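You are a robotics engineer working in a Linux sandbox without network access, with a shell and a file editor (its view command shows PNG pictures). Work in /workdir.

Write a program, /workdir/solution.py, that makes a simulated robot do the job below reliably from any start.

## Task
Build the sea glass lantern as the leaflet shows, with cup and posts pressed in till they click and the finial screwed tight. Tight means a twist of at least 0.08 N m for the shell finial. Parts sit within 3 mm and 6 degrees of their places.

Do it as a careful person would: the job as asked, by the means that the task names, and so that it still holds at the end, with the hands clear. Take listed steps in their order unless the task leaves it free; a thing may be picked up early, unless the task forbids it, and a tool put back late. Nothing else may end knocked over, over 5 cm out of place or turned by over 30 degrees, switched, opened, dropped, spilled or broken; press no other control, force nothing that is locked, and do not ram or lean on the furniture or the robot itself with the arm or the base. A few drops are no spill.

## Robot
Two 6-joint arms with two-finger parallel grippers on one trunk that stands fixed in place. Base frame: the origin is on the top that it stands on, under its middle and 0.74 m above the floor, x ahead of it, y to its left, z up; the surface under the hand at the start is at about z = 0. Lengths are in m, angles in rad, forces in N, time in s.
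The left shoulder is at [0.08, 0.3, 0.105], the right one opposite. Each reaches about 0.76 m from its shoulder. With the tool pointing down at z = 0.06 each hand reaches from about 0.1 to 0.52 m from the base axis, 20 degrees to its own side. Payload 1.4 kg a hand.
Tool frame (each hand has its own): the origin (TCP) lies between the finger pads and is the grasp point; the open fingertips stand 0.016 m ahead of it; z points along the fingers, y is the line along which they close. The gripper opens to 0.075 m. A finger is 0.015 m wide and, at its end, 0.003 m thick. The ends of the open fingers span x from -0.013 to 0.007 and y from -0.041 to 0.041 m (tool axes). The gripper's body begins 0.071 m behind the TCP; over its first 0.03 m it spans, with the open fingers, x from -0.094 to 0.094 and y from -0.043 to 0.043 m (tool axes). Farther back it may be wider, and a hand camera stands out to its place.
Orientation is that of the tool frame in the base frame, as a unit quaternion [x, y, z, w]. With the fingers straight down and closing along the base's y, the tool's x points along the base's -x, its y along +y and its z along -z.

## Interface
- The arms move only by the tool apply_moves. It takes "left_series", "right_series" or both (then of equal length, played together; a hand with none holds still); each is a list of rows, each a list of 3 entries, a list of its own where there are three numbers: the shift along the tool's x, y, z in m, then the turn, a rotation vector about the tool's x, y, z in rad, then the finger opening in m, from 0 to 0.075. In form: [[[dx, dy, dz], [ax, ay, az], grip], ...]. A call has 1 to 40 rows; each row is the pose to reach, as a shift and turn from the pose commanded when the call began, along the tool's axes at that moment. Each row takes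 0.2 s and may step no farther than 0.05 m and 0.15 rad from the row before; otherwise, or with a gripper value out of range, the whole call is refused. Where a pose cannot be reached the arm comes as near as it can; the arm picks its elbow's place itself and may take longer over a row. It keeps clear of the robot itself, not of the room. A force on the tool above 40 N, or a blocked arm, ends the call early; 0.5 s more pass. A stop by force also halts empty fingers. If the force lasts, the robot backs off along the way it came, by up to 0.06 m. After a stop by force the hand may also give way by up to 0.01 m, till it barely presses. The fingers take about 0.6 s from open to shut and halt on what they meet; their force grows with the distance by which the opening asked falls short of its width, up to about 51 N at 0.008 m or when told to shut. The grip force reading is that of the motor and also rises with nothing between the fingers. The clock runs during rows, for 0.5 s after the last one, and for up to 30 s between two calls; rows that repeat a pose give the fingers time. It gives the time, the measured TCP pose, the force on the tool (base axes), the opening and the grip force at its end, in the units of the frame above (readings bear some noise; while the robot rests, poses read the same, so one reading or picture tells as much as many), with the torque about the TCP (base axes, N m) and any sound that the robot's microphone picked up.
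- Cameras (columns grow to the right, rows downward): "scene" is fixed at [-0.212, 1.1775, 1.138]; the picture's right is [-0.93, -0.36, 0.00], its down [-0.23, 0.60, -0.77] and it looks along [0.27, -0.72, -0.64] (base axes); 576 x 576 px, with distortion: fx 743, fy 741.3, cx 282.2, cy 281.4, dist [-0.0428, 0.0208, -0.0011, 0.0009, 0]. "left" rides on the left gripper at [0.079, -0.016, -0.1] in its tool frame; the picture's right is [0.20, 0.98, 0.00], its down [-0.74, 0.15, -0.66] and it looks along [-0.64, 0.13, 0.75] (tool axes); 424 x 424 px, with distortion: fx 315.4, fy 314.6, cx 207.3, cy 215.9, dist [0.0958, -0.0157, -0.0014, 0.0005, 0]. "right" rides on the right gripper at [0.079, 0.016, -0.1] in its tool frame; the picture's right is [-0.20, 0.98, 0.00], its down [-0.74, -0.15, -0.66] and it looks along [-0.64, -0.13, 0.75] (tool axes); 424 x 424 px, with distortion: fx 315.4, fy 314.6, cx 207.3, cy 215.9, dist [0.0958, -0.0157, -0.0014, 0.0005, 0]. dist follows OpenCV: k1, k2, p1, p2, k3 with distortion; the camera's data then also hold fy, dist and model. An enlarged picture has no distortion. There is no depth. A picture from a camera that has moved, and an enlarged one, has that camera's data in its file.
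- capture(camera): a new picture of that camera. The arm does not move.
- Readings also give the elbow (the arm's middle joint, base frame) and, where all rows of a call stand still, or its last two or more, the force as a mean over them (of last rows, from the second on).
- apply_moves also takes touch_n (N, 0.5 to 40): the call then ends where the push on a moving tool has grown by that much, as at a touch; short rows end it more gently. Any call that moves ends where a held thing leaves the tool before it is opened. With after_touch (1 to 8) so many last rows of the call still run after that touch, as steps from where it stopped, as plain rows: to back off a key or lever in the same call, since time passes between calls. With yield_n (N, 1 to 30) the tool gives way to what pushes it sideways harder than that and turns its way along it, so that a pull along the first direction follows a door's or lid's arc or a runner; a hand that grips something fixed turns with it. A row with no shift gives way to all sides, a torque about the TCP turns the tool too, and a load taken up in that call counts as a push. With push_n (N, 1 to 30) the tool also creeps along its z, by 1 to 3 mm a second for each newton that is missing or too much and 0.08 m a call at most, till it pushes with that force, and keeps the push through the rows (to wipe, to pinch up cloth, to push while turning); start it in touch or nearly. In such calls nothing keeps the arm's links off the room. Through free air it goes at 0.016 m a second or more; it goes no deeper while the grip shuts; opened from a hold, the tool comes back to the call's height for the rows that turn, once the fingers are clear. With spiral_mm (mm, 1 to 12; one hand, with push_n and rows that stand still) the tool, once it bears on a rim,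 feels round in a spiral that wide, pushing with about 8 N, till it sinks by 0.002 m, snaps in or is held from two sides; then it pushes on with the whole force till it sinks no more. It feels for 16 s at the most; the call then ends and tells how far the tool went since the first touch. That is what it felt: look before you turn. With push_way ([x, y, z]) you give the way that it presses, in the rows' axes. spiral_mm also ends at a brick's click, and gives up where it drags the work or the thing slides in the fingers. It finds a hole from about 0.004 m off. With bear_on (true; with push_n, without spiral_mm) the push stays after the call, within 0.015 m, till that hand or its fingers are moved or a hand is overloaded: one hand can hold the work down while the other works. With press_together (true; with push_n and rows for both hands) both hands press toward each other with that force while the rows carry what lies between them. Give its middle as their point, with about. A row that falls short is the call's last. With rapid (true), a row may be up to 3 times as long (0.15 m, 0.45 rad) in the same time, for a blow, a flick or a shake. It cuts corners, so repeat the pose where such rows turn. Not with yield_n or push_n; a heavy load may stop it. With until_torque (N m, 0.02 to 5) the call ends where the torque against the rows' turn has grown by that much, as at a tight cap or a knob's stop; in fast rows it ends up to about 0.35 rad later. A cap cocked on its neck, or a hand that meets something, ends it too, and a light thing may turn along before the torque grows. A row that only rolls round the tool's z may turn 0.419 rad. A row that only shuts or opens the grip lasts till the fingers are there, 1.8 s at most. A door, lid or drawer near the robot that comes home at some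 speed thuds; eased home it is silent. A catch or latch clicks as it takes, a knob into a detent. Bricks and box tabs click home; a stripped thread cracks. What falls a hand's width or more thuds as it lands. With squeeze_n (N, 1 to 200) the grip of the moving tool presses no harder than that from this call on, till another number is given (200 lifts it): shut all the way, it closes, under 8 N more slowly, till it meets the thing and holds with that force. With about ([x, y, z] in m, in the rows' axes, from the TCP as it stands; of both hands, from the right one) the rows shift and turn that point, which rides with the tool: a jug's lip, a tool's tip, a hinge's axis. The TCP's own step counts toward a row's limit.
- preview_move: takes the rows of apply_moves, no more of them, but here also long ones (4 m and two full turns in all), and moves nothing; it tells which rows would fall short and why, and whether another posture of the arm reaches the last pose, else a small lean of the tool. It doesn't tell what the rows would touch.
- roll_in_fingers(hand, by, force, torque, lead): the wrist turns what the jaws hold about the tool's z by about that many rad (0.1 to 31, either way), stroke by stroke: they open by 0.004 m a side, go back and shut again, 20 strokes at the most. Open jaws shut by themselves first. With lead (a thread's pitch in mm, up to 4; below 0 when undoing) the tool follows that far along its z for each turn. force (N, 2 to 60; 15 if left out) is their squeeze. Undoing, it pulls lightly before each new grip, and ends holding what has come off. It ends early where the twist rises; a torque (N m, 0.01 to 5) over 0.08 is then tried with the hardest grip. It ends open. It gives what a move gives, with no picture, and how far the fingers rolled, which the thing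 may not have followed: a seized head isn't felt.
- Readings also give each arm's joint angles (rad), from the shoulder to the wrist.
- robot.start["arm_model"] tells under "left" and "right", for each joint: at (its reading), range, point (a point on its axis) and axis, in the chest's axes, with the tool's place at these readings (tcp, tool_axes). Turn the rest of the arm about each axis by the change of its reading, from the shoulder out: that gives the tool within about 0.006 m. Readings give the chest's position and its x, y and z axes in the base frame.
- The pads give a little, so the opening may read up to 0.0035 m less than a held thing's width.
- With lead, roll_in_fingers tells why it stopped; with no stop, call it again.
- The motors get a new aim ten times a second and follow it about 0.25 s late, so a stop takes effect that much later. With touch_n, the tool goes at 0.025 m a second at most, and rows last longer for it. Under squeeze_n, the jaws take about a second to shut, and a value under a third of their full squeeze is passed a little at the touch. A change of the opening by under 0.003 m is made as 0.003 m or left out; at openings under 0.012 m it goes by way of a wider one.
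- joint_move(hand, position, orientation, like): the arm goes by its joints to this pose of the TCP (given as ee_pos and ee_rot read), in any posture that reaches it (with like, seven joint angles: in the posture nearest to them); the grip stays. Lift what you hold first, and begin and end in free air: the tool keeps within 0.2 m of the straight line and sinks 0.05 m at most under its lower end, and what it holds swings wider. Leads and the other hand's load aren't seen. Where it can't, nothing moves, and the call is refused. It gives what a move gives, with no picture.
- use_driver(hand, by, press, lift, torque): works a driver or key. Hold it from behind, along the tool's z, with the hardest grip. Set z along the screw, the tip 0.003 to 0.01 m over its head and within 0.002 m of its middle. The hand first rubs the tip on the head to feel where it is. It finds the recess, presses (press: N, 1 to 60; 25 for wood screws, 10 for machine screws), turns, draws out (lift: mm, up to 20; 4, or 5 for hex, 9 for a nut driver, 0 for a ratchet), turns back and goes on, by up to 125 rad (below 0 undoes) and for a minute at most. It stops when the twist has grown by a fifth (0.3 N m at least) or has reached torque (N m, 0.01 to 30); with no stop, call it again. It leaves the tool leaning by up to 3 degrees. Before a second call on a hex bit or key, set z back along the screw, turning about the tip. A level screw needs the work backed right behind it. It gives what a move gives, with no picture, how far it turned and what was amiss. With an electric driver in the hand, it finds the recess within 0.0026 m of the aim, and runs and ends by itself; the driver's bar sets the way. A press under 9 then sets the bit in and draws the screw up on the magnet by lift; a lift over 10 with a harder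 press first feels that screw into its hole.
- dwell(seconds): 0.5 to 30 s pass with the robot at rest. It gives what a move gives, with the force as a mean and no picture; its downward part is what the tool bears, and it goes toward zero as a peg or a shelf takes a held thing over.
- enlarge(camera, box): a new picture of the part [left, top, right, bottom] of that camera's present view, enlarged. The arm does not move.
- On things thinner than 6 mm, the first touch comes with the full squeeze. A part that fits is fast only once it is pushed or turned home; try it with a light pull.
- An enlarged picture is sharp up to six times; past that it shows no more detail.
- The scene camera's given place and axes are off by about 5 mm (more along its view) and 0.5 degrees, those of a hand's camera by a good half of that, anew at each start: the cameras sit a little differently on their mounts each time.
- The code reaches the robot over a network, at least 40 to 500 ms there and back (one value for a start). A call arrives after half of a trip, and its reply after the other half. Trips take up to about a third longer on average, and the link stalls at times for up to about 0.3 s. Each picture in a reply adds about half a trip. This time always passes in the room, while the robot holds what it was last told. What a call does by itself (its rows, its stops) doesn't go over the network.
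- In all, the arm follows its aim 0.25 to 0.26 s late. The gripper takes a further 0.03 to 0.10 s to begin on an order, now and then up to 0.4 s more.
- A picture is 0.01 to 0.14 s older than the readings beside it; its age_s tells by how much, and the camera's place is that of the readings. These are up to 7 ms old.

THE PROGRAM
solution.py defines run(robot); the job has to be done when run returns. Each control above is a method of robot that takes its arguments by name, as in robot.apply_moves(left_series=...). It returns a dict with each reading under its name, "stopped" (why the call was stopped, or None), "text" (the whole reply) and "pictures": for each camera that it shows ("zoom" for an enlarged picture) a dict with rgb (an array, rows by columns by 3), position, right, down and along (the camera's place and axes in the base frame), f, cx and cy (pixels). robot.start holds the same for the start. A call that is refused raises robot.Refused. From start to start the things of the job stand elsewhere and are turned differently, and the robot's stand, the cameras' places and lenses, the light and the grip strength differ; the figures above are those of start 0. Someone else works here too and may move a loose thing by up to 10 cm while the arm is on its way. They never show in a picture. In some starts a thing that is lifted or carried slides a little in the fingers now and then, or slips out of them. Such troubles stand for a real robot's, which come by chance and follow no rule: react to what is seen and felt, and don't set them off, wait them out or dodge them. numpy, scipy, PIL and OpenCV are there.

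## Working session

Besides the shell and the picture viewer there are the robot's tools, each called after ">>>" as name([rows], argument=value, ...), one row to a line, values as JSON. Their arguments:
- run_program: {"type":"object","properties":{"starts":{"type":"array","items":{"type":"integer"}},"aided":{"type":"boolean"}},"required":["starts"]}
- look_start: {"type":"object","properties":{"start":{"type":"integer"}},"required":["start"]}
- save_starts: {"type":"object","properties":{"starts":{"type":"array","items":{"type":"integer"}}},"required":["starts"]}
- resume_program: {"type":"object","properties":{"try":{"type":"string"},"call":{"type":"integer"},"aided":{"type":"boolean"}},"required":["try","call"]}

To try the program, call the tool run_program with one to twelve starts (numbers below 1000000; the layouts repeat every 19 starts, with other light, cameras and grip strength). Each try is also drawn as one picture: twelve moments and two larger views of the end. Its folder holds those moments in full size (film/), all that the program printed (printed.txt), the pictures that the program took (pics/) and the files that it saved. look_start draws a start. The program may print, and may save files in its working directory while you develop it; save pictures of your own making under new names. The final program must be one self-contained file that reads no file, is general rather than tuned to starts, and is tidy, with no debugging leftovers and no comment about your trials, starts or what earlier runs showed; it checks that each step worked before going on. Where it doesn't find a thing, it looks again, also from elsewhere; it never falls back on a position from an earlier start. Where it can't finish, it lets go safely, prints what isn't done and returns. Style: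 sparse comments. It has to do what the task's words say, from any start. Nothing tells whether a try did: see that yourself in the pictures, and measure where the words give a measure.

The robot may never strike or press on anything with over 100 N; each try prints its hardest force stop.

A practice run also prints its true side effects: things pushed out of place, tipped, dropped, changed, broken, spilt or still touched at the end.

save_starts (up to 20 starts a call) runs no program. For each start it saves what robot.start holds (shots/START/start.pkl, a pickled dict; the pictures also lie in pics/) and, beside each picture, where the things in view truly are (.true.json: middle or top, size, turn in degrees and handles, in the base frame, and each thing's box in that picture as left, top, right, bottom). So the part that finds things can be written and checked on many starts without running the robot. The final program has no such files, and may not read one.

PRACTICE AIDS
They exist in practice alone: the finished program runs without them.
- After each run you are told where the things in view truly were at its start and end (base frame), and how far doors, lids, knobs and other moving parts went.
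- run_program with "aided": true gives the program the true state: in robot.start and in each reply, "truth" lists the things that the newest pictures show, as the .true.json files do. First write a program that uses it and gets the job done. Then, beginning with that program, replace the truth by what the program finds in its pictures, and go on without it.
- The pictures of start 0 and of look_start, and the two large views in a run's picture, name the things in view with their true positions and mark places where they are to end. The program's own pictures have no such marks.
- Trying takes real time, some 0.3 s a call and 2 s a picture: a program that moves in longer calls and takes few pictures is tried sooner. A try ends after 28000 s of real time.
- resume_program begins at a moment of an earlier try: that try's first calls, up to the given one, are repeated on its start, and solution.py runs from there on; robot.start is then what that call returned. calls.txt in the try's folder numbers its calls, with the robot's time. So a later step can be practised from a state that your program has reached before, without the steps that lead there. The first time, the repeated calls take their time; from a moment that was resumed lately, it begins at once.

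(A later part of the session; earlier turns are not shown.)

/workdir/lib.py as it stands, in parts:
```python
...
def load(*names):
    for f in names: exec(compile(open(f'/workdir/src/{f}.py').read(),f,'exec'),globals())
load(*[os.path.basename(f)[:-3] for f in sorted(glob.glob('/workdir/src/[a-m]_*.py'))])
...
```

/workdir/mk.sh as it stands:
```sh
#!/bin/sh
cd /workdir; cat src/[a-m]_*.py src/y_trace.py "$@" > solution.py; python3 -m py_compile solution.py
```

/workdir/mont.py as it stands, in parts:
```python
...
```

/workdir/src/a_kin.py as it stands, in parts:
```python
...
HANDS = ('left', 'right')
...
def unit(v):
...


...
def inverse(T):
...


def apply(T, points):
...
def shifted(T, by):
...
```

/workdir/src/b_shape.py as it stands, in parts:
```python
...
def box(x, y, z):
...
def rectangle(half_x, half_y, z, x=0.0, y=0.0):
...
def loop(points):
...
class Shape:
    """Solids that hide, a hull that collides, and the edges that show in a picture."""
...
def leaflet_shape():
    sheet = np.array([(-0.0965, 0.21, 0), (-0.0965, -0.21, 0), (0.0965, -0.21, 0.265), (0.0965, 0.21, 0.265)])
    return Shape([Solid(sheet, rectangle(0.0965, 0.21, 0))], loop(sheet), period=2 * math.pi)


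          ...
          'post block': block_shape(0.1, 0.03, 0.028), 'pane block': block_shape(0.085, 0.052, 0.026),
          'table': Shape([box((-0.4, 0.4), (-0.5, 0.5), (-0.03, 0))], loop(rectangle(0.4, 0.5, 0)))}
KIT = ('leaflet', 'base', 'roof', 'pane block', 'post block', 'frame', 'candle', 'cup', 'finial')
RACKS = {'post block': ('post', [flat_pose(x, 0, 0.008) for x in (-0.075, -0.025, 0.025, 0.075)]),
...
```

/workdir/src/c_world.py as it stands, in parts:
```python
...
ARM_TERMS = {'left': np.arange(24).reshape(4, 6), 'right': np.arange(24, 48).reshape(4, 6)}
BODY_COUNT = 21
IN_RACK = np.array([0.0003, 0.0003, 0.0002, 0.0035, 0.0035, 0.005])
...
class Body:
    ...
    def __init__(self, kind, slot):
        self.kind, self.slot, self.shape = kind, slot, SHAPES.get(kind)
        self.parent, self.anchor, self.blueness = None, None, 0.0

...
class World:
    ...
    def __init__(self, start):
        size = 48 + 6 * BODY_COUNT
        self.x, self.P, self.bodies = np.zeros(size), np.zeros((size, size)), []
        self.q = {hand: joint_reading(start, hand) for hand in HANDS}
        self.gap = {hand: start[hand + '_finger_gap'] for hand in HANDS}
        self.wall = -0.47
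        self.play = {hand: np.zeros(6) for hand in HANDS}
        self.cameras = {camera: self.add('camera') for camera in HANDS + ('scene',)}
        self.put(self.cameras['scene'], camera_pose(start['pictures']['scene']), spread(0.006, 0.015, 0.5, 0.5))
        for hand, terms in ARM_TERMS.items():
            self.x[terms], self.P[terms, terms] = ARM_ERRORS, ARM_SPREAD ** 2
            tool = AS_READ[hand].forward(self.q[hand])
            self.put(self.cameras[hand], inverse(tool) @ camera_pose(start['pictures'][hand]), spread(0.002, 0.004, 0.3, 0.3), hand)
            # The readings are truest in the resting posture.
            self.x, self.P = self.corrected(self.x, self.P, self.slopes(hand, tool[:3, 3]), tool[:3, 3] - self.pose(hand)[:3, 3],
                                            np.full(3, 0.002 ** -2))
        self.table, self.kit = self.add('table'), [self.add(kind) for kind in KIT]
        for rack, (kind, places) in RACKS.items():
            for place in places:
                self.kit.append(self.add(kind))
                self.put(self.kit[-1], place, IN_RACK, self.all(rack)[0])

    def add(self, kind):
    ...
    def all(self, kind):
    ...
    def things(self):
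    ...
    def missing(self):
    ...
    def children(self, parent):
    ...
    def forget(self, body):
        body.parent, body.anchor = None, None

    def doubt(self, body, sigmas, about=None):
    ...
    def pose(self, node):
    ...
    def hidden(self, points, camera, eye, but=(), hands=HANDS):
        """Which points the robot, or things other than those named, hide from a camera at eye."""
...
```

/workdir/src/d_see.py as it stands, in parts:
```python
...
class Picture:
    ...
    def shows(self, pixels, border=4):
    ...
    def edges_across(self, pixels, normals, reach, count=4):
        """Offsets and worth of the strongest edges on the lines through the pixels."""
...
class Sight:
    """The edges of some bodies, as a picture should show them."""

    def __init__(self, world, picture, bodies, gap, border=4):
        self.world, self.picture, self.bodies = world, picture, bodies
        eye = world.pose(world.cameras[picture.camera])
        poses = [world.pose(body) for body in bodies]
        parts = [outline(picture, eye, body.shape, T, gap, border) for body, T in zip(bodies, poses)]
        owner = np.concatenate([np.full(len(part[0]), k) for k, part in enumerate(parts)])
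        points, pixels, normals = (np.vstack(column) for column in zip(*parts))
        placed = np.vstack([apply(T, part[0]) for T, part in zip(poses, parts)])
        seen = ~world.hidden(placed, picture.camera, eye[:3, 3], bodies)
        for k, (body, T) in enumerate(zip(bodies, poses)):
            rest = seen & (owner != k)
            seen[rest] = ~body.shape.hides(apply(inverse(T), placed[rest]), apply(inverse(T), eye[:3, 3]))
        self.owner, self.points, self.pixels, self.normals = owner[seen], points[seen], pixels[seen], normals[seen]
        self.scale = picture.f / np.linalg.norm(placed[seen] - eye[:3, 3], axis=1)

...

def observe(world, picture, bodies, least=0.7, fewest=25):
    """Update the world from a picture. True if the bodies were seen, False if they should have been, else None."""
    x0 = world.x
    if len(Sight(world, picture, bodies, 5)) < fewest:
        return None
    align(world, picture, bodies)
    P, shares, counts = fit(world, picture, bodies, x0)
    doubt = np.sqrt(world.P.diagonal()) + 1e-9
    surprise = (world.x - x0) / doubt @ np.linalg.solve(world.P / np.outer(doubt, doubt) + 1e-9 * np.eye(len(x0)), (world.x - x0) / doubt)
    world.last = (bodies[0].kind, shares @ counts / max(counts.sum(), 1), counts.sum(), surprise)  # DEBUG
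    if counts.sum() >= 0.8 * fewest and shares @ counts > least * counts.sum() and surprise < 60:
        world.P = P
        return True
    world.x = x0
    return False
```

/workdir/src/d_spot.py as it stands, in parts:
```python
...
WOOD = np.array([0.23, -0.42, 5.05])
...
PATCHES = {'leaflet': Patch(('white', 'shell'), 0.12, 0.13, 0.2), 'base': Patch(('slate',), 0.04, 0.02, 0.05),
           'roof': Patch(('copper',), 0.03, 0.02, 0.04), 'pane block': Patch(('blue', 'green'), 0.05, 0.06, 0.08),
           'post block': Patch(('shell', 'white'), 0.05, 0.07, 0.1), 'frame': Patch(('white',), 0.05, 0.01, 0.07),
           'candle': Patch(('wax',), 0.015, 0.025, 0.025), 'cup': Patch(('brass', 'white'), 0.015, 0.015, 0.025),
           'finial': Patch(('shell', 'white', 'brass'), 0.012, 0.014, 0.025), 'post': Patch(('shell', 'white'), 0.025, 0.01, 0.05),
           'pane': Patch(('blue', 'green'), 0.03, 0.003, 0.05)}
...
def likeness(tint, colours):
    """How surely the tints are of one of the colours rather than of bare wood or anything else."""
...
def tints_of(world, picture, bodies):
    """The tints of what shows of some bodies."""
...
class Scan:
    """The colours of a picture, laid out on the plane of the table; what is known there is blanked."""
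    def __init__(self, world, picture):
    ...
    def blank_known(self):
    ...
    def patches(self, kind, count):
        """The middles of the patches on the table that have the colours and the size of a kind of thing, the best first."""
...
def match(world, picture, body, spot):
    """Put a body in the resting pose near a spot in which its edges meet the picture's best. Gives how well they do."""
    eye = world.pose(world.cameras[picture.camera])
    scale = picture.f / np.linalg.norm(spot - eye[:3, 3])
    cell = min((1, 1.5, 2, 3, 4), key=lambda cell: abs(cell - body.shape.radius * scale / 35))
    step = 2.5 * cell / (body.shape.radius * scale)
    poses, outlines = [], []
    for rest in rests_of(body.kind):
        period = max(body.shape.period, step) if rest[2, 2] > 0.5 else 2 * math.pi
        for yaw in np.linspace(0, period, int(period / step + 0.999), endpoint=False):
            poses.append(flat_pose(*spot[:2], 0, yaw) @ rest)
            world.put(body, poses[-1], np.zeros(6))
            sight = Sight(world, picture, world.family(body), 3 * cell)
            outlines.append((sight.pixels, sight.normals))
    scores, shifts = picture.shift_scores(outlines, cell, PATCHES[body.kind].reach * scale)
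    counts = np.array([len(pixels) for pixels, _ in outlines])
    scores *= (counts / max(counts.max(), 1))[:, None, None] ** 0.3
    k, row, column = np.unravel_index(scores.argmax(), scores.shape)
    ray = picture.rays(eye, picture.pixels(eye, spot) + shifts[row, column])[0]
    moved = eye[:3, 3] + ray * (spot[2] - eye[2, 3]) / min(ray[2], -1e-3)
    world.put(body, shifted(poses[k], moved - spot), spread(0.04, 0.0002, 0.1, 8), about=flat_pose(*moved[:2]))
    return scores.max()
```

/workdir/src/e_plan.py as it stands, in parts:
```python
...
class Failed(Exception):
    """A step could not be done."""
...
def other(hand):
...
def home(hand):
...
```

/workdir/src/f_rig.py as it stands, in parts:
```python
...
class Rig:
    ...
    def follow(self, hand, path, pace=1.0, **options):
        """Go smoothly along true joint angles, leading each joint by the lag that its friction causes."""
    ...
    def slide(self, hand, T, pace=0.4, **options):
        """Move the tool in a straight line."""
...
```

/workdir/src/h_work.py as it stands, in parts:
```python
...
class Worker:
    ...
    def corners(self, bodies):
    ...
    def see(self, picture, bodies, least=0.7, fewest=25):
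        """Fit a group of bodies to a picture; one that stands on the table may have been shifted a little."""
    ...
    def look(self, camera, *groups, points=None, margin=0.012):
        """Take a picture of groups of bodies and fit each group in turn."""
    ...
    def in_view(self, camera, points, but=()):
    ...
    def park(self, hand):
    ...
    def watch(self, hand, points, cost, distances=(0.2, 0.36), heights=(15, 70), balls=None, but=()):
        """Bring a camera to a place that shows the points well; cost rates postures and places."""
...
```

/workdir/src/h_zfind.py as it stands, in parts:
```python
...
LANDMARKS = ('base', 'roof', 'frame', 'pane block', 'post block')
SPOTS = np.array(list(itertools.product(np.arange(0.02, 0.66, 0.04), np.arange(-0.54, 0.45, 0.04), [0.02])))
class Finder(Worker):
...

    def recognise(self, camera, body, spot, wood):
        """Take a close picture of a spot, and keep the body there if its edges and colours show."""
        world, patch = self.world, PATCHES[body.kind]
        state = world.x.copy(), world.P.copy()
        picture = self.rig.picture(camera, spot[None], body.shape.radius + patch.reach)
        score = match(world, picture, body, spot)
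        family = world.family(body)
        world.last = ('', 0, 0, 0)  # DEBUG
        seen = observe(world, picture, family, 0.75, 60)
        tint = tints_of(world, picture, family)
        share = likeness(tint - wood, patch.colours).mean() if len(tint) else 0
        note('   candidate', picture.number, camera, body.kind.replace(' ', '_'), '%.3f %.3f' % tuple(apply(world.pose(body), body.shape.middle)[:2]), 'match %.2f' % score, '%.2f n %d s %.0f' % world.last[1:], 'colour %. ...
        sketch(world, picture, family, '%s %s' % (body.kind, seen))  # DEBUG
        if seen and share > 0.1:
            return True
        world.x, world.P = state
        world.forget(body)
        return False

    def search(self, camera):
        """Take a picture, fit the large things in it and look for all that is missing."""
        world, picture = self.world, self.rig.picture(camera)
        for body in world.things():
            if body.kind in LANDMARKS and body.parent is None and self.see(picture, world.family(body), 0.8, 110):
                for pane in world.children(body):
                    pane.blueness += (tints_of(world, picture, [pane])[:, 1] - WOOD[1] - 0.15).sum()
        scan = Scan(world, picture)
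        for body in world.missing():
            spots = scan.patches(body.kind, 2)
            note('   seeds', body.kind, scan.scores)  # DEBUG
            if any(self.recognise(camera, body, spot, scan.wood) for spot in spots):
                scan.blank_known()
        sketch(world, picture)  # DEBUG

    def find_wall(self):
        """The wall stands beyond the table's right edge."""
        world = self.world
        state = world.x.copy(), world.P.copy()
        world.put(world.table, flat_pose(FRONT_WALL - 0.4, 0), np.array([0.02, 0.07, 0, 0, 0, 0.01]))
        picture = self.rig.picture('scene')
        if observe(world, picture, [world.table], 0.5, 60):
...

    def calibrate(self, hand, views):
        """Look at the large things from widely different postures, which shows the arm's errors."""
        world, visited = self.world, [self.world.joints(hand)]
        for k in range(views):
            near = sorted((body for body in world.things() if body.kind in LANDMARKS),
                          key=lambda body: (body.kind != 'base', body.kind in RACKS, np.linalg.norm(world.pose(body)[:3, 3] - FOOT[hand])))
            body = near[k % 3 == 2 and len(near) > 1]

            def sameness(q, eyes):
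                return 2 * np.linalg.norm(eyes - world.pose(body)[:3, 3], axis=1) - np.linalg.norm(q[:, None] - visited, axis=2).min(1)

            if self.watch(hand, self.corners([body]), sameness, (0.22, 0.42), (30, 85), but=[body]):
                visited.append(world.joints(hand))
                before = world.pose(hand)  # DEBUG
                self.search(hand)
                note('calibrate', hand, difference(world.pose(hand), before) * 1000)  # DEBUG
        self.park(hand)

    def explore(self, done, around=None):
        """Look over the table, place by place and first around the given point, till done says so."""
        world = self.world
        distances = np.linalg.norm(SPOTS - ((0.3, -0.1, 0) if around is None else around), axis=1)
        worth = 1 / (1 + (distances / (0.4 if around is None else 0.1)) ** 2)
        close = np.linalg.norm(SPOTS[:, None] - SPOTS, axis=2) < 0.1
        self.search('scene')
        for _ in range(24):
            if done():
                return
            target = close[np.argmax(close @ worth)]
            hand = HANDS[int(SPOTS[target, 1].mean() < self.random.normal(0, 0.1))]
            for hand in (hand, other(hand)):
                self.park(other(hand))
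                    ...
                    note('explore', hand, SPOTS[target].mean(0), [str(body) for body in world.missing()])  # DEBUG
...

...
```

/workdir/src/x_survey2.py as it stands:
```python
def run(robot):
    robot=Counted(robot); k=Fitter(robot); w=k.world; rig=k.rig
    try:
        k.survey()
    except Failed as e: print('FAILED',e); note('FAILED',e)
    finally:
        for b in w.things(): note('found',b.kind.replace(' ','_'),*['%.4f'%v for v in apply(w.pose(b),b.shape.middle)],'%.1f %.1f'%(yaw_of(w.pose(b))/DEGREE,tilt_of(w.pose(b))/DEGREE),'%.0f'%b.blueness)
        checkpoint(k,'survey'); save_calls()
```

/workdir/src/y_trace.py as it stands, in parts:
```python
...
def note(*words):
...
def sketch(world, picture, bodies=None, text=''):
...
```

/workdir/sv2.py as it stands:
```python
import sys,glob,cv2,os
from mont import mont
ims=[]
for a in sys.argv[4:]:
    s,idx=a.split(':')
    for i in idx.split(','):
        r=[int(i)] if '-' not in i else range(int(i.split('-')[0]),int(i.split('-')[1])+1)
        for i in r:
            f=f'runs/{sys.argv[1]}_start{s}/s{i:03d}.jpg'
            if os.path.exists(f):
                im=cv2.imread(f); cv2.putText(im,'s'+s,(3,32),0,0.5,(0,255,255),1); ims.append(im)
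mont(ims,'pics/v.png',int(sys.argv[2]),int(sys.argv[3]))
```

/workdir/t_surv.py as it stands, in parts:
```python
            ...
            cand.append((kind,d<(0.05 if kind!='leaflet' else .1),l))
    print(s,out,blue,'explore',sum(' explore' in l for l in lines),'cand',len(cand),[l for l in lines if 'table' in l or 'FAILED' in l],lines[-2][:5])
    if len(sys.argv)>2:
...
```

```bash
cd /workdir && grep -H " NO" runs/019_start*/log.txt | cut -c10-; a=""; for s in 20 23 21 24; do n=$(grep -B200 "table table" runs/019_start$s/log.txt | grep -oE "(see|candidate) [0-9]+" | tail -1 | cut -d' ' -f2); a="$a $s:$((n+1))"; done; python3 sv2.py 019 4 480 $a
```

```text
start20/log.txt:  83    see 46 right post block 0.78 n224 s29 NO
start20/log.txt: 114    see 57 scene post block 0.45 n287 s147 NO
start20/log.txt: 114    see 57 scene frame 0.53 n125 s1 NO
start20/log.txt: 138    see 65 left post block 0.36 n458 s23 NO
start20/log.txt: 145    see 67 right frame 0.48 n137 s4 NO
start20/log.txt: 204    see 79 right post block 0.40 n424 s6 NO
start27/log.txt:  85    see 32 right base 0.42 n248 s12 NO
```

View /workdir/pics/v.png

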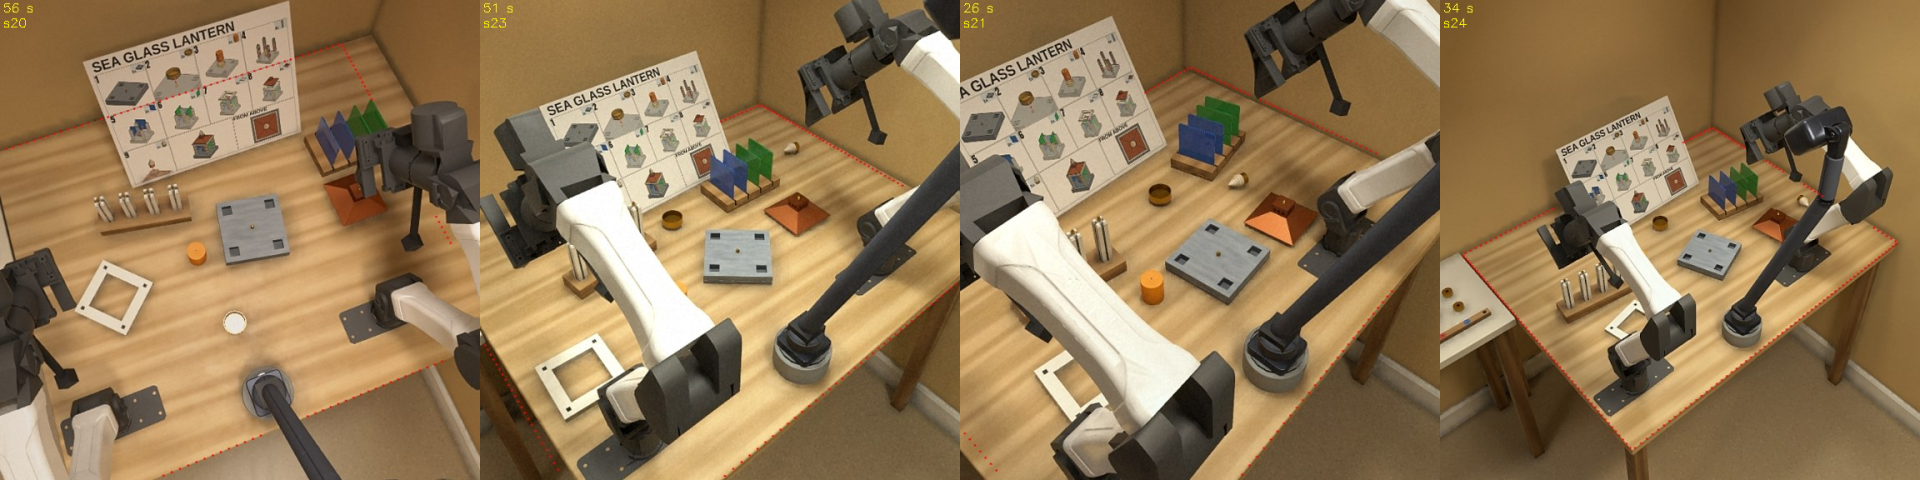

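```bash
cd /workdir && cat > ed.py <<'E'
def sub(f,a,b,n=1):
    f='/workdir/src/'+f+'.py'; s=open(f).read(); assert s.count(a)>=1,(f,a); open(f,'w').write(s.replace(a,b) if n==0 else s.replace(a,b,n))
def between(f,a,b,new):
    f='/workdir/src/'+f+'.py'; s=open(f).read(); i=s.index(a); j=s.index(b,i) if b else len(s); open(f,'w').write(s[:i]+new+s[j:])
E
python3 - <<'E'
from ed import *
sub('b_shape',""",
          'table': Shape([box((-0.4, 0.4), (-0.5, 0.5), (-0.03, 0))], loop(rectangle(0.4, 0.5, 0)))}""","}")
sub('b_shape',"np.array([(-0.0965, 0.21, 0), (-0.0965, -0.21, 0), (0.0965, -0.21, 0.265), (0.0965, 0.21, 0.265)])","np.array([(-0.0965, 0.209, 0.004), (-0.0965, -0.209, 0.004), (0.056, -0.209, 0.265), (0.056, 0.209, 0.265)])")
sub('b_shape',"rectangle(0.0965, 0.21, 0))]","rectangle(0.0965, 0.209, 0))]")
sub('c_world',"BODY_COUNT = 21","BODY_COUNT = 20")
sub('c_world',"self.table, self.kit = self.add('table'), [self.add(kind) for kind in KIT]","self.kit = [self.add(kind) for kind in KIT]")
sub('c_world',"self.parent, self.anchor, self.blueness = None, None, 0.0","self.parent, self.anchor, self.checked, self.blueness = None, None, False, 0.0")
sub('c_world',"body.parent, body.anchor = None, None\n","body.parent, body.anchor, body.checked = None, None, False\n")
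sub('d_see',"def __init__(self, world, picture, bodies, gap, border=4):","def __init__(self, world, picture, bodies, gap, border=4, covers=True):")
sub('d_see',"seen = ~world.hidden(placed, picture.camera, eye[:3, 3], bodies)","seen = ~world.hidden(placed, picture.camera, eye[:3, 3], bodies) if covers else np.ones(len(placed), bool)")
sub('d_see',"def observe(world, picture, bodies, least=0.7, fewest=25):","def observe(world, picture, bodies, least=0.7, fewest=25, each=0.0):")
sub('d_see',"if counts.sum() >= 0.8 * fewest and shares @ counts > least * counts.sum() and surprise < 60:","if counts.sum() >= 0.8 * fewest and shares @ counts > least * counts.sum() and (shares[counts > 25] >= each).all() and surprise < 60:")
sub('d_spot',"sight = Sight(world, picture, world.family(body), 3 * cell)","sight = Sight(world, picture, world.family(body), 3 * cell, -500, covers=False)")
sub('d_spot',"""    counts = np.array([len(pixels) for pixels, _ in outlines])
    scores *= (counts / max(counts.max(), 1))[:, None, None] ** 0.3
""","""    counts = np.array([len(pixels) for pixels, _ in outlines])
    scores *= (counts / max(counts.max(), 1))[:, None, None] ** 0.2
""")
open('/workdir/src/d_spot.py','a').write('''

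def table_edge(world, picture):
    """Where the table ends on the right, if the picture shows it."""
    eye = world.pose(world.cameras[picture.camera])
    for y in np.arange(-0.44, -0.68, -0.003):
        points = np.linspace((0, y, 0), (0.7, y, 0), 70)
        pixels = picture.pixels(eye, points)
        seen = picture.shows(pixels) & (apply(inverse(eye), points)[:, 2] > 0.05)
        pixels = pixels[seen & ~world.hidden(points, picture.camera, eye[:3, 3])] if seen.sum() > 20 else ()
        if len(pixels) > 20:
            offsets, worth = picture.edges_across(pixels, np.tile(unit(pixels[-1] - pixels[0])[::-1] * (-1, 1), (len(pixels), 1)), 4)
            if ((worth > 0.5) & (np.abs(offsets) < 2)).any(1).mean() > 0.75:
                return y
    return None
''')
between('h_zfind',"    def recognise(","    def calibrate(",'''    def recognise(self, camera, body, spot, wood):
        """Take a close picture of a spot, and keep the body there if its edges and colours show."""
        world, patch = self.world, PATCHES[body.kind]
        state = world.x.copy(), world.P.copy()
        picture = self.rig.picture(camera, spot[None], body.shape.radius + patch.reach)
        score = match(world, picture, body, spot)
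        family = world.family(body)
        world.last = ('', 0, 0, 0)  # DEBUG
        seen = observe(world, picture, family, 0.75, 60, each=0.55)
        tint = tints_of(world, picture, family)
        shown = len(tint) / sum(len(member.shape.skin) for member in family)
        share = likeness(tint - wood, patch.colours).mean() if len(tint) else 0
        good = seen and shown > (0.5 if body.kind == 'leaflet' else 0.72) and share > 0.25
        note('   candidate', picture.number, camera, body.kind.replace(' ', '_'), '%.3f %.3f' % tuple(apply(world.pose(body), body.shape.middle)[:2]), 'match %.2f' % score, '%.2f n %d s %.0f' % world.last[1:], 'colour %.2f shown %.2f' % (share, shown), good)  # DEBUG
        sketch(world, picture, family, '%s %s' % (body.kind, good))  # DEBUG
        if not good:
            world.x, world.P = state
            world.forget(body)
        body.checked = bool(good) and body.kind == 'leaflet'
        return good

    def check(self, picture, body):
        """Fit a thing on the table to a picture, or to a closer one. Forget it if it is not there."""
        world, camera, family = self.world, picture.camera, self.world.family(body)
        seen = self.see(picture, family, 0.8, 110) if body.kind in LANDMARKS else None
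        if seen is False or (seen is None and camera != 'scene' and not body.checked):
            skin = np.vstack([apply(world.pose(member), member.shape.skin) for member in family])
            seen = self.look(camera, family, margin=0.03)[0] if self.in_view(camera, skin, family).mean() > 0.72 else None
        elif seen:
            for pane in world.children(body):
                pane.blueness += (tints_of(world, picture, [pane])[:, 1] - WOOD[1] - 0.15).sum()
        body.checked |= bool(seen) and camera != 'scene'
        if seen is False:
            note('   forget', body)  # DEBUG
            world.forget(body)

    def search(self, camera):
        """Take a picture, check the known things in it and look for all that is missing."""
        world, picture = self.world, self.rig.picture(camera)
        for body in world.things():
            if body.parent is None:
                self.check(picture, body)
        scan = Scan(world, picture) if world.missing() else None
        for body in world.missing():
            if any(self.recognise(camera, body, spot, scan.wood) for spot in scan.patches(body.kind, 2)):
                scan.blank_known()
        edge = table_edge(world, picture)
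        note('   edge', picture.number, camera, edge)  # DEBUG
        world.wall = edge or world.wall
        sketch(world, picture)  # DEBUG

''')
between('h_zfind',"    def explore(",None,'''    def unchecked(self):
        return [body for body in self.world.things() if body.parent is None and not body.checked]

    def explore(self, done, around=None):
        """Look over the table, place by place and first around the given point, till done says so."""
        world = self.world
        distances = np.linalg.norm(SPOTS - ((0.3, -0.1, 0) if around is None else around), axis=1)
        worth = 1 / (1 + (distances / (0.4 if around is None else 0.1)) ** 2)
        close = np.linalg.norm(SPOTS[:, None] - SPOTS, axis=2) < 0.1
        self.search('scene')
        for _ in range(30):
            if done():
                return
            spots, but = close[np.argmax(close @ worth)], []
            points = SPOTS[spots]
            if not world.missing():
                but = world.family(self.random.choice(self.unchecked()))
                points = self.corners(but)
            middle = points.mean(0)
            nearer = HANDS[int(middle[1] < self.random.normal(0, 0.1))]
            for hand in (nearer, other(nearer)):
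                self.park(other(hand))
                if self.watch(hand, points, lambda q, eyes: 1 - unit(eyes - middle)[:, 2], (0.3, 0.5), (35, 90), but=but):
                    note('explore', hand, middle, [str(body) for body in world.missing() + self.unchecked()])  # DEBUG
                    self.search(hand)
                    worth[self.in_view(hand, SPOTS)] *= 0.3
                    break
            worth[spots] *= 0.5
        if world.missing():
            raise Failed('not found: ' + ', '.join(map(str, world.missing())))

    def survey(self):
        world, rig = self.world, self.rig
        for hand in HANDS:
            rig.slide(hand, shifted(world.pose(hand), (-0.04, 0, 0.035)))
            rig.follow(hand, [home(hand)])
        self.explore(lambda: any(body.kind in LANDMARKS for body in world.things()))
        for hand in HANDS:
            self.calibrate(hand, 6)
        self.explore(lambda: not world.missing() + self.unchecked())
''')
sub('h_zfind',"""            body = near[k % 3 == 2 and len(near) > 1]
""","""            if not near:
                break
            body = near[k % 3 == 2 and len(near) > 1]
""")
E
sed -i "s/\[l for l in lines if 'table' in l or 'FAILED' in l\]/[l.split()[-1][:6] for l in lines if ' edge ' in l and 'None' not in l],[l for l in lines if 'FAILED' in l or 'forget' in l]/" t_surv.py; ./mk.sh src/x_survey2.py
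```

```text
(no output)
```

>>> run_program(starts=[19,20,21,25,28,29,30,37])

```text
start 19: the program ran to its end; ended at 128 s after 55 calls; force stops 0; side effects: none; picture: runs/020_start19/film.png
truly, at the start (base frame, m): lantern base middle [0.213, 0.05, 0.017], turned 94.0 degrees; sea glass pane middle [0.327, -0.299, 0.057], turned -26.0 degrees; sea glass pane middle [0.292, -0.371, 0.057], turned -26.0 degrees; sea glass pane middle [0.31, -0.335, 0.057], turned -26.0 degrees; sea glass pane middle [0.275, -0.407, 0.057], turned -26.0 degrees; votive candle middle [0.386, 0.297, 0.025], turned 121.0 degrees; top frame middle [0.193, 0.246, 0.006], turned 1.0 degrees; lantern roof middle [0.216, -0.125, 0.03], turned -54.0 degrees; corner post middle [0.413, 0.197, 0.07], turned -90.0 degrees; corner post middle [0.413, 0.147, 0.07], turned -90.0 degrees; corner post middle [0.413, 0.097, 0.07], turned -90.0 degrees; corner post middle [0.413, 0.047, 0.07], turned -90.0 degrees; candle cup middle [0.445, -0.032, 0.012], turned 79.0 degrees; shell finial middle [0.441, -0.13, 0.014], turned 75.0 degrees; pane block middle [0.301, -0.353, 0.013], turned -116.0 degrees; post block middle [0.413, 0.122, 0.014], turned -90.0 degrees
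truly, at the end (base frame, m): lantern base middle [0.213, 0.05, 0.017], turned 94.0 degrees; sea glass pane middle [0.327, -0.299, 0.057], turned -26.0 degrees; sea glass pane middle [0.292, -0.371, 0.057], turned -26.0 degrees; sea glass pane middle [0.31, -0.335, 0.057], turned -26.0 degrees; sea glass pane middle [0.275, -0.407, 0.057], turned -26.0 degrees; votive candle middle [0.386, 0.297, 0.025], turned 121.0 degrees; top frame middle [0.193, 0.246, 0.006], turned 1.0 degrees; lantern roof middle [0.216, -0.125, 0.03], turned -54.0 degrees; corner post middle [0.413, 0.197, 0.07], turned -90.0 degrees; corner post middle [0.413, 0.147, 0.07], turned -90.0 degrees; corner post middle [0.413, 0.097, 0.07], turned -90.0 degrees; corner post middle [0.413, 0.047, 0.07], turned -90.0 degrees; shell finial middle [0.441, -0.13, 0.014], turned 75.0 degrees; post block middle [0.413, 0.122, 0.014], turned -90.0 degrees; thumb nut middle [0.545, 0.51, 0.008], turned 90.0 degrees; wick bar middle [0.48, 0.58, 0.007], turned -90.0 degrees

start 20: the program ran to its end; ended at 122 s after 74 calls; force stops 0; side effects: none; picture: runs/020_start20/film.png
truly, at the start (base frame, m): lantern base middle [0.331, -0.098, 0.017], turned -101.0 degrees; sea glass pane middle [0.449, -0.323, 0.057], turned 1.0 degrees; sea glass pane middle [0.451, -0.403, 0.057], turned 1.0 degrees; sea glass pane middle [0.45, -0.363, 0.057], turned 1.0 degrees; sea glass pane middle [0.452, -0.443, 0.057], turned 1.0 degrees; votive candle middle [0.317, 0.035, 0.025], turned -177.0 degrees; top frame middle [0.294, 0.229, 0.006], turned 45.0 degrees; lantern roof middle [0.322, -0.347, 0.03], turned 0.0 degrees; corner post middle [0.461, 0.186, 0.07], turned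 -100.0 degrees; corner post middle [0.453, 0.137, 0.07], turned -100.0 degrees; corner post middle [0.444, 0.088, 0.07], turned -100.0 degrees; corner post middle [0.435, 0.039, 0.07], turned -100.0 degrees; candle cup middle [0.152, 0.011, 0.012], turned 44.0 degrees; shell finial middle [0.315, -0.475, 0.014], turned 107.0 degrees; post block middle [0.448, 0.112, 0.014], turned -100.0 degrees; pane block middle [0.451, -0.383, 0.013], turned -89.0 degrees
truly, at the end (base frame, m): lantern base middle [0.331, -0.098, 0.017], turned -101.0 degrees; sea glass pane middle [0.449, -0.323, 0.057], turned 1.0 degrees; sea glass pane middle [0.451, -0.403, 0.057], turned 1.0 degrees; sea glass pane middle [0.45, -0.363, 0.057], turned 1.0 degrees; sea glass pane middle [0.452, -0.443, 0.057], turned 1.0 degrees; votive candle middle [0.317, 0.035, 0.025], turned -177.0 degrees; top frame middle [0.294, 0.229, 0.006], turned 45.0 degrees; lantern roof middle [0.322, -0.347, 0.03], turned 0.0 degrees; corner post middle [0.461, 0.186, 0.07], turned -100.0 degrees; corner post middle [0.453, 0.137, 0.07], turned -100.0 degrees; corner post middle [0.444, 0.088, 0.07], turned -100.0 degrees; corner post middle [0.435, 0.039, 0.07], turned -100.0 degrees; candle cup middle [0.152, 0.011, 0.012], turned 44.0 degrees; shell finial middle [0.315, -0.475, 0.014], turned 107.0 degrees; post block middle [0.448, 0.112, 0.014], turned -100.0 degrees; pane block middle [0.451, -0.383, 0.013], turned -89.0 degrees

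start 21: the program ran to its end; ended at 160 s after 78 calls; force stops 0; side effects: none; picture: runs/020_start21/film.png
truly, at the start (base frame, m): lantern base middle [0.203, -0.104, 0.017], turned 6.0 degrees; sea glass pane middle [0.421, -0.287, 0.057], turned 13.0 degrees; sea glass pane middle [0.439, -0.365, 0.057], turned 13.0 degrees; sea glass pane middle [0.43, -0.326, 0.057], turned 13.0 degrees; sea glass pane middle [0.448, -0.404, 0.057], turned 13.0 degrees; votive candle middle [0.24, 0.032, 0.025], turned -134.0 degrees; top frame middle [0.201, 0.213, 0.006], turned 83.0 degrees; lantern roof middle [0.183, -0.277, 0.03], turned -173.0 degrees; corner post middle [0.377, 0.188, 0.07], turned -100.0 degrees; corner post middle [0.369, 0.139, 0.07], turned -100.0 degrees; corner post middle [0.36, 0.09, 0.07], turned -100.0 degrees; corner post middle [0.352, 0.04, 0.07], turned -100.0 degrees; candle cup middle [0.408, -0.159, 0.012], turned 162.0 degrees; shell finial middle [0.317, -0.3, 0.014], turned -106.0 degrees; pane block middle [0.435, -0.345, 0.013], turned -77.0 degrees; post block middle [0.364, 0.114, 0.014], turned -100.0 degrees
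truly, at the end (base frame, m): lantern base middle [0.203, -0.104, 0.017], turned 6.0 degrees; sea glass pane middle [0.421, -0.287, 0.057], turned 13.0 degrees; sea glass pane middle [0.439, -0.365, 0.057], turned 13.0 degrees; sea glass pane middle [0.43, -0.326, 0.057], turned 13.0 degrees; sea glass pane middle [0.448, -0.404, 0.057], turned 13.0 degrees; votive candle middle [0.24, 0.032, 0.025], turned -134.0 degrees; top frame middle [0.201, 0.213, 0.006], turned 83.0 degrees; lantern roof middle [0.183, -0.277, 0.03], turned -173.0 degrees; corner post middle [0.377, 0.188, 0.07], turned -100.0 degrees; corner post middle [0.369, 0.139, 0.07], turned -100.0 degrees; corner post middle [0.36, 0.09, 0.07], turned -100.0 degrees; corner post middle [0.352, 0.04, 0.07], turned -100.0 degrees; candle cup middle [0.408, -0.159, 0.012], turned 162.0 degrees; shell finial middle [0.317, -0.3, 0.014], turned -106.0 degrees; post block middle [0.364, 0.114, 0.014], turned -100.0 degrees

start 25: the program ran to its end; ended at 118 s after 80 calls; force stops 0; side effects: none; picture: runs/020_start25/film.png
truly, at the start (base frame, m): lantern base middle [0.297, 0.06, 0.017], turned 152.0 degrees; sea glass pane middle [0.447, -0.183, 0.057], turned -22.0 degrees; sea glass pane middle [0.417, -0.258, 0.057], turned -22.0 degrees; sea glass pane middle [0.432, -0.221, 0.057], turned -22.0 degrees; sea glass pane middle [0.402, -0.295, 0.057], turned -22.0 degrees; votive candle middle [0.19, 0.216, 0.025], turned 116.0 degrees; top frame middle [0.21, 0.405, 0.006], turned 66.0 degrees; lantern roof middle [0.209, -0.153, 0.03], turned -172.0 degrees; corner post middle [0.415, 0.38, 0.07], turned -117.0 degrees; corner post middle [0.393, 0.335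, 0.07], turned -117.0 degrees; corner post middle [0.37, 0.291, 0.07], turned -117.0 degrees; corner post middle [0.348, 0.246, 0.07], turned -117.0 degrees; candle cup middle [0.467, -0.041, 0.012], turned 111.0 degrees; shell finial middle [0.565, -0.286, 0.014], turned -55.0 degrees; pane block middle [0.425, -0.239, 0.013], turned -112.0 degrees; post block middle [0.381, 0.313, 0.014], turned -117.0 degrees
truly, at the end (base frame, m): lantern base middle [0.297, 0.06, 0.017], turned 152.0 degrees; sea glass pane middle [0.447, -0.183, 0.057], turned -22.0 degrees; sea glass pane middle [0.417, -0.258, 0.057], turned -22.0 degrees; sea glass pane middle [0.432, -0.221, 0.057], turned -22.0 degrees; sea glass pane middle [0.402, -0.295, 0.057], turned -22.0 degrees; votive candle middle [0.19, 0.216, 0.025], turned 116.0 degrees; top frame middle [0.21, 0.405, 0.006], turned 66.0 degrees; lantern roof middle [0.209, -0.153, 0.03], turned -172.0 degrees; corner post middle [0.415, 0.38, 0.07], turned -117.0 degrees; corner post middle [0.393, 0.335, 0.07], turned -117.0 degrees; corner post middle [0.37, 0.291, 0.07], turned -117.0 degrees; corner post middle [0.348, 0.246, 0.07], turned -117.0 degrees; candle cup middle [0.467, -0.041, 0.012], turned 111.0 degrees; shell finial middle [0.565, -0.286, 0.014], turned -55.0 degrees; pane block middle [0.425, -0.239, 0.013], turned -112.0 degrees; post block middle [0.381, 0.313, 0.014], turned -117.0 degrees

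start 28: the program ran to its end; ended at 306 s after 168 calls; force stops 0; side effects: none; picture: runs/020_start28/film.png
truly, at the start (base frame, m): lantern base middle [0.284, -0.199, 0.017], turned 84.0 degrees; sea glass pane middle [0.36, -0.345, 0.057], turned 0.0 degrees; sea glass pane middle [0.36, -0.425, 0.057], turned 0.0 degrees; sea glass pane middle [0.36, -0.385, 0.057], turned 0.0 degrees; sea glass pane middle [0.361, -0.465, 0.057], turned 0.0 degrees; top frame middle [0.228, 0.206, 0.006], turned 30.0 degrees; lantern roof middle [0.206, -0.368, 0.03], turned 113.0 degrees; corner post middle [0.424, 0.238, 0.07], turned -106.0 degrees; corner post middle [0.41, 0.19, 0.07], turned -106.0 degrees; corner post middle [0.396, 0.142, 0.07], turned -106.0 degrees; corner post middle [0.382, 0.094, 0.07], turned -106.0 degrees; shell finial middle [0.603, -0.475, 0.014], turned -172.0 degrees; post block middle [0.403, 0.166, 0.014], turned -106.0 degrees; pane block middle [0.36, -0.405, 0.013], turned -90.0 degrees; thumb nut middle [0.545, 0.51, 0.008], turned 90.0 degrees; wick bar middle [0.48, 0.58, 0.007], turned -90.0 degrees
truly, at the end (base frame, m): lantern base middle [0.284, -0.199, 0.017], turned 84.0 degrees; sea glass pane middle [0.36, -0.345, 0.057], turned 0.0 degrees; sea glass pane middle [0.36, -0.425, 0.057], turned 0.0 degrees; sea glass pane middle [0.36, -0.385, 0.057], turned 0.0 degrees; sea glass pane middle [0.361, -0.465, 0.057], turned 0.0 degrees; votive candle middle [0.386, -0.028, 0.025], turned 43.0 degrees; top frame middle [0.228, 0.206, 0.006], turned 30.0 degrees; lantern roof middle [0.206, -0.368, 0.03], turned 113.0 degrees; corner post middle [0.424, 0.238, 0.07], turned -106.0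 degrees; corner post middle [0.41, 0.19, 0.07], turned -106.0 degrees; corner post middle [0.396, 0.142, 0.07], turned -106.0 degrees; corner post middle [0.382, 0.094, 0.07], turned -106.0 degrees; candle cup middle [0.27, -0.016, 0.012], turned 174.0 degrees; shell finial middle [0.603, -0.475, 0.014], turned -172.0 degrees; post block middle [0.403, 0.166, 0.014], turned -106.0 degrees; pane block middle [0.36, -0.405, 0.013], turned -90.0 degrees
FAILED not found: post block

start 29: the program ran to its end; ended at 127 s after 47 calls; force stops 0; side effects: none; picture: runs/020_start29/film.png
truly, at the start (base frame, m): lantern base middle [0.343, 0.023, 0.017], turned -111.0 degrees; sea glass pane middle [0.434, -0.21, 0.057], turned -7.0 degrees; sea glass pane middle [0.424, -0.289, 0.057], turned -7.0 degrees; sea glass pane middle [0.429, -0.249, 0.057], turned -7.0 degrees; sea glass pane middle [0.419, -0.329, 0.057], turned -7.0 degrees; votive candle middle [0.471, 0.128, 0.025], turned 10.0 degrees; top frame middle [0.239, 0.359, 0.006], turned -97.0 degrees; lantern roof middle [0.143, -0.078, 0.03], turned -60.0 degrees; corner post middle [0.392, 0.329, 0.07], turned -87.0 degrees; corner post middle [0.395, 0.279, 0.07], turned -87.0 degrees; corner post middle [0.398, 0.229, 0.07], turned -87.0 degrees; corner post middle [0.401, 0.179, 0.07], turned -87.0 degrees; candle cup middle [0.392, -0.116, 0.012], turned 112.0 degrees; shell finial middle [0.261, -0.224, 0.014], turned -81.0 degrees; pane block middle [0.426, -0.269, 0.013], turned -97.0 degrees; post block middle [0.396, 0.254, 0.014], turned -87.0 degrees
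truly, at the end (base frame, m): lantern base middle [0.343, 0.023, 0.017], turned -111.0 degrees; sea glass pane middle [0.434, -0.21, 0.057], turned -7.0 degrees; sea glass pane middle [0.424, -0.289, 0.057], turned -7.0 degrees; sea glass pane middle [0.429, -0.249, 0.057], turned -7.0 degrees; sea glass pane middle [0.419, -0.329, 0.057], turned -7.0 degrees; votive candle middle [0.471, 0.128, 0.025], turned 10.0 degrees; top frame middle [0.239, 0.359, 0.006], turned -97.0 degrees; lantern roof middle [0.143, -0.078, 0.03], turned -60.0 degrees; corner post middle [0.392, 0.329, 0.07], turned -87.0 degrees; corner post middle [0.395, 0.279, 0.07], turned -87.0 degrees; corner post middle [0.398, 0.229, 0.07], turned -87.0 degrees; corner post middle [0.401, 0.179, 0.07], turned -87.0 degrees; candle cup middle [0.392, -0.116, 0.012], turned 112.0 degrees; shell finial middle [0.261, -0.224, 0.014], turned -81.0 degrees; post block middle [0.396, 0.254, 0.014], turned -87.0 degrees; pane block middle [0.426, -0.269, 0.013], turned -97.0 degrees

start 30: the program ran to its end; ended at 133 s after 71 calls; force stops 0; side effects: none; picture: runs/020_start30/film.png
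truly, at the start (base frame, m): lantern base middle [0.366, 0.029, 0.017], turned 91.0 degrees; sea glass pane middle [0.446, -0.186, 0.057], turned -15.0 degrees; sea glass pane middle [0.425, -0.263, 0.057], turned -15.0 degrees; sea glass pane middle [0.436, -0.224, 0.057], turned -15.0 degrees; sea glass pane middle [0.415, -0.302, 0.057], turned -15.0 degrees; votive candle middle [0.275, 0.2, 0.025], turned 70.0 degrees; top frame middle [0.216, 0.369, 0.006], turned -140.0 degrees; lantern roof middle [0.214, -0.364, 0.03], turned 103.0 degrees; corner post middle [0.419, 0.366, 0.07], turned -84.0 degrees; corner post middle [0.425, 0.316, 0.07], turned -84.0 degrees; corner post middle [0.43, 0.267, 0.07], turned -84.0 degrees; corner post middle [0.435, 0.217, 0.07], turned -84.0 degrees; candle cup middle [0.274, -0.145, 0.012], turned -91.0 degrees; shell finial middle [0.131, -0.24, 0.014], turned 164.0 degrees; post block middle [0.427, 0.292, 0.014], turned -84.0 degrees; pane block middle [0.43, -0.244, 0.013], turned -105.0 degrees
truly, at the end (base frame, m): lantern base middle [0.366, 0.029, 0.017], turned 91.0 degrees; sea glass pane middle [0.446, -0.186, 0.057], turned -15.0 degrees; sea glass pane middle [0.425, -0.263, 0.057], turned -15.0 degrees; sea glass pane middle [0.436, -0.224, 0.057], turned -15.0 degrees; sea glass pane middle [0.415, -0.302, 0.057], turned -15.0 degrees; votive candle middle [0.275, 0.2, 0.025], turned 70.0 degrees; top frame middle [0.216, 0.369, 0.006], turned -140.0 degrees; lantern roof middle [0.214, -0.364, 0.03], turned 103.0 degrees; corner post middle [0.419, 0.366, 0.07], turned -84.0 degrees; corner post middle [0.425, 0.316, 0.07], turned -84.0 degrees; corner post middle [0.43, 0.267, 0.07], turned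 -84.0 degrees; corner post middle [0.435, 0.217, 0.07], turned -84.0 degrees; candle cup middle [0.274, -0.145, 0.012], turned -91.0 degrees; shell finial middle [0.131, -0.24, 0.014], turned 164.0 degrees; pane block middle [0.43, -0.244, 0.013], turned -105.0 degrees

start 37: the program ran to its end; ended at 213 s after 101 calls; force stops 0; side effects: none; picture: runs/020_start37/film.png
truly, at the start (base frame, m): lantern base middle [0.367, 0.038, 0.017], turned -98.0 degrees; sea glass pane middle [0.42, -0.155, 0.057], turned 7.0 degrees; sea glass pane middle [0.43, -0.235, 0.057], turned 7.0 degrees; sea glass pane middle [0.425, -0.195, 0.057], turned 7.0 degrees; sea glass pane middle [0.435, -0.274, 0.057], turned 7.0 degrees; votive candle middle [0.188, 0.031, 0.025], turned -30.0 degrees; top frame middle [0.237, 0.377, 0.006], turned -75.0 degrees; lantern roof middle [0.162, -0.098, 0.03], turned 40.0 degrees; corner post middle [0.417, 0.334, 0.07], turned -101.0 degrees; corner post middle [0.408, 0.285, 0.07], turned -101.0 degrees; corner post middle [0.399, 0.236, 0.07], turned -101.0 degrees; corner post middle [0.389, 0.187, 0.07], turned -101.0 degrees; candle cup middle [0.227, 0.157, 0.012], turned 137.0 degrees; pane block middle [0.428, -0.215, 0.013], turned -83.0 degrees; post block middle [0.403, 0.26, 0.014], turned -101.0 degrees; lantern leaflet middle [0.608, 0.082, 0.133], turned -90.0 degrees
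truly, at the end (base frame, m): lantern base middle [0.367, 0.038, 0.017], turned -98.0 degrees; sea glass pane middle [0.42, -0.155, 0.057], turned 7.0 degrees; sea glass pane middle [0.43, -0.235, 0.057], turned 7.0 degrees; sea glass pane middle [0.425, -0.195, 0.057], turned 7.0 degrees; sea glass pane middle [0.435, -0.274, 0.057], turned 7.0 degrees; votive candle middle [0.188, 0.031, 0.025], turned -30.0 degrees; top frame middle [0.237, 0.377, 0.006], turned -75.0 degrees; lantern roof middle [0.11, -0.073, 0.03], turned 39.0 degrees; corner post middle [0.417, 0.334, 0.07], turned -101.0 degrees; corner post middle [0.408, 0.285, 0.07], turned -101.0 degrees; corner post middle [0.399, 0.236, 0.07], turned -101.0 degrees; corner post middle [0.389, 0.187, 0.07], turned -101.0 degrees; candle cup middle [0.227, 0.157, 0.012], turned 137.0 degrees; shell finial middle [0.145, -0.301, 0.014], turned -157.0 degrees; pane block middle [0.428, -0.215, 0.013], turned -83.0 degrees
```

```bash
cd /workdir && python3 t_surv.py 020 bad
```

```text
19  leaf(0.6190,-0.0883,-0.3) base 1 roof 1 paneb 1 postb 1 fram 2 cande 2 cup 2 finil 1 ['-344', '-333', '276', '252'] explore 1 cand 16 ['-0.578', '-0.569', '-0.581'] []   93 
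     near 22 left frame 0.192 0.248 match 0.60 1.00 n 113 s 0 colour 0.78 shown 0.41 False
20  leaf(0.6190,-0.0930,-0.1) base 4 roof 4 paneb 4 postb 3 fram 4 cande 4 cup 5 finil 5 ['-421', '-487', '287', '340'] explore 2 cand 33 ['-0.578', '-0.572'] []  106 
     near 35 left post_block 0.443 0.108 match 0.38 0.62 n 419 s 22 colour 0.40 shown 0.53 False
21  leafe 4 base 0 roof 0 paneb 1 postb 1 fram 0 cande 1 cup 1 finil 1 ['-417', '-379', '578', '871'] explore 8 cand 22 ['-0.584', '-0.581', '-0.578', '-0.584', '-0.587'] []  117 
     near 7 scene frame 0.195 0.216 match 0.48 1.00 n 103 s 0 colour 0.75 shown 0.26 False
     near 30 right frame 0.200 0.213 match 0.40 0.99 n 112 s 1 colour 0.78 shown 0.47 False
     near 32 right frame 0.200 0.213 match 0.83 0.98 n 84 s 0 colour 0.71 shown 0.28 False
25  leaf(0.6192,0.0120,0.0) base 1 roof 0 paneb 1 postb 1 fram 1 cande 1 cup 1 finil 1 ['-602', '-481', '232', '217'] explore 2 cand 38 ['-0.482', '-0.482', '-0.479', '-0.482', '-0.485'] []  102 
     near 6 scene post_block 0.375 0.314 match 0.52 0.96 n 512 s 2 colour 0.68 shown 0.72 False
     near 7 scene frame 0.199 0.405 match 0.36 0.90 n 114 s 9 colour 0.79 shown 0.23 False
     near 21 left post_block 0.384 0.313 match 0.48 0.99 n 141 s 2 colour 0.63 shown 0.38 False
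     near 35 left post_block 0.381 0.315 match 0.51 0.93 n 168 s 2 colour 0.62 shown 0.27 False
28  leaf(0.6121,-0.0750,-0.4) base 1 roof 1 paneb 1 fram 2 cande 2 cup 2 finil 1 ['-480', '-732', '960', '1521'] explore 30 cand 66 ['-0.575', '-0.581', '-0.578', '-0.581', '-0.584', '-0.581'] [' 236 FAILED not found: post block']  236 
     near 6 scene post_block 0.392 0.170 match 0.53 0.96 n 462 s 2 colour 0.57 shown 0.53 False
     near 40 scene post_block 0.404 0.168 match 0.54 0.98 n 494 s 1 colour 0.59 shown 0.57 False
     near 107 left post_block 0.404 0.168 match 0.43 0.89 n 354 s 7 colour 0.32 shown 0.58 False
29  leaf(0.6165,0.0102,-0.2) base 1 roof 2 paneb 2 postb 0 fram 2 cande 1 cup 2 finil 2 ['-159', '-173', '118', '181'] explore 0 cand 10 ['-0.491', '-0.485'] []   90 
30  leafe 1 base 1 roof 1 paneb 0 postb 2 fram 3 cup 1 finil 1 ['-319', '-266', '174', '306'] explore 2 cand 34 ['-0.479', '-0.482', '-0.473', '-0.482', '-0.485', '-0.485'] []  104 
     near 7 scene frame 0.207 0.374 match 0.65 0.80 n 207 s 0 colour 0.65 shown 0.43 False
     FAR  8 scene candle 0.269 0.206 match 1.00 1.00 n 124 s 2 colour 0.78 shown 1.00 True
     near 25 left finial 0.127 -0.238 match 0.48 0.76 n 131 s 0 colour 0.79 shown 0.60 False
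     near 42 right post_block 0.439 0.282 match 0.64 0.69 n 734 s 32 colour 0.66 shown 0.97 False
     near 43 right post_block 0.434 0.260 match 0.68 0.80 n 700 s 33 colour 0.48 shown 1.00 False
37  leaf(0.6076,0.0831,0.5) base 1 roof 56 paneb 1 postb 2 fram 2 cande 1 cup 1 finil 3 ['-464', '-382', '411', '692'] explore 6 cand 46 ['-0.488', '-0.488'] ['  83    forget roof']  155 
     FAR  1 scene leaflet 0.589 0.082 match 0.90 1.00 n 176 s 5 colour 0.83 shown 1.00 True
     FAR  39 right roof 0.110 -0.075 match 0.79 0.97 n 320 s 2 colour 0.79 shown 1.00 True
```

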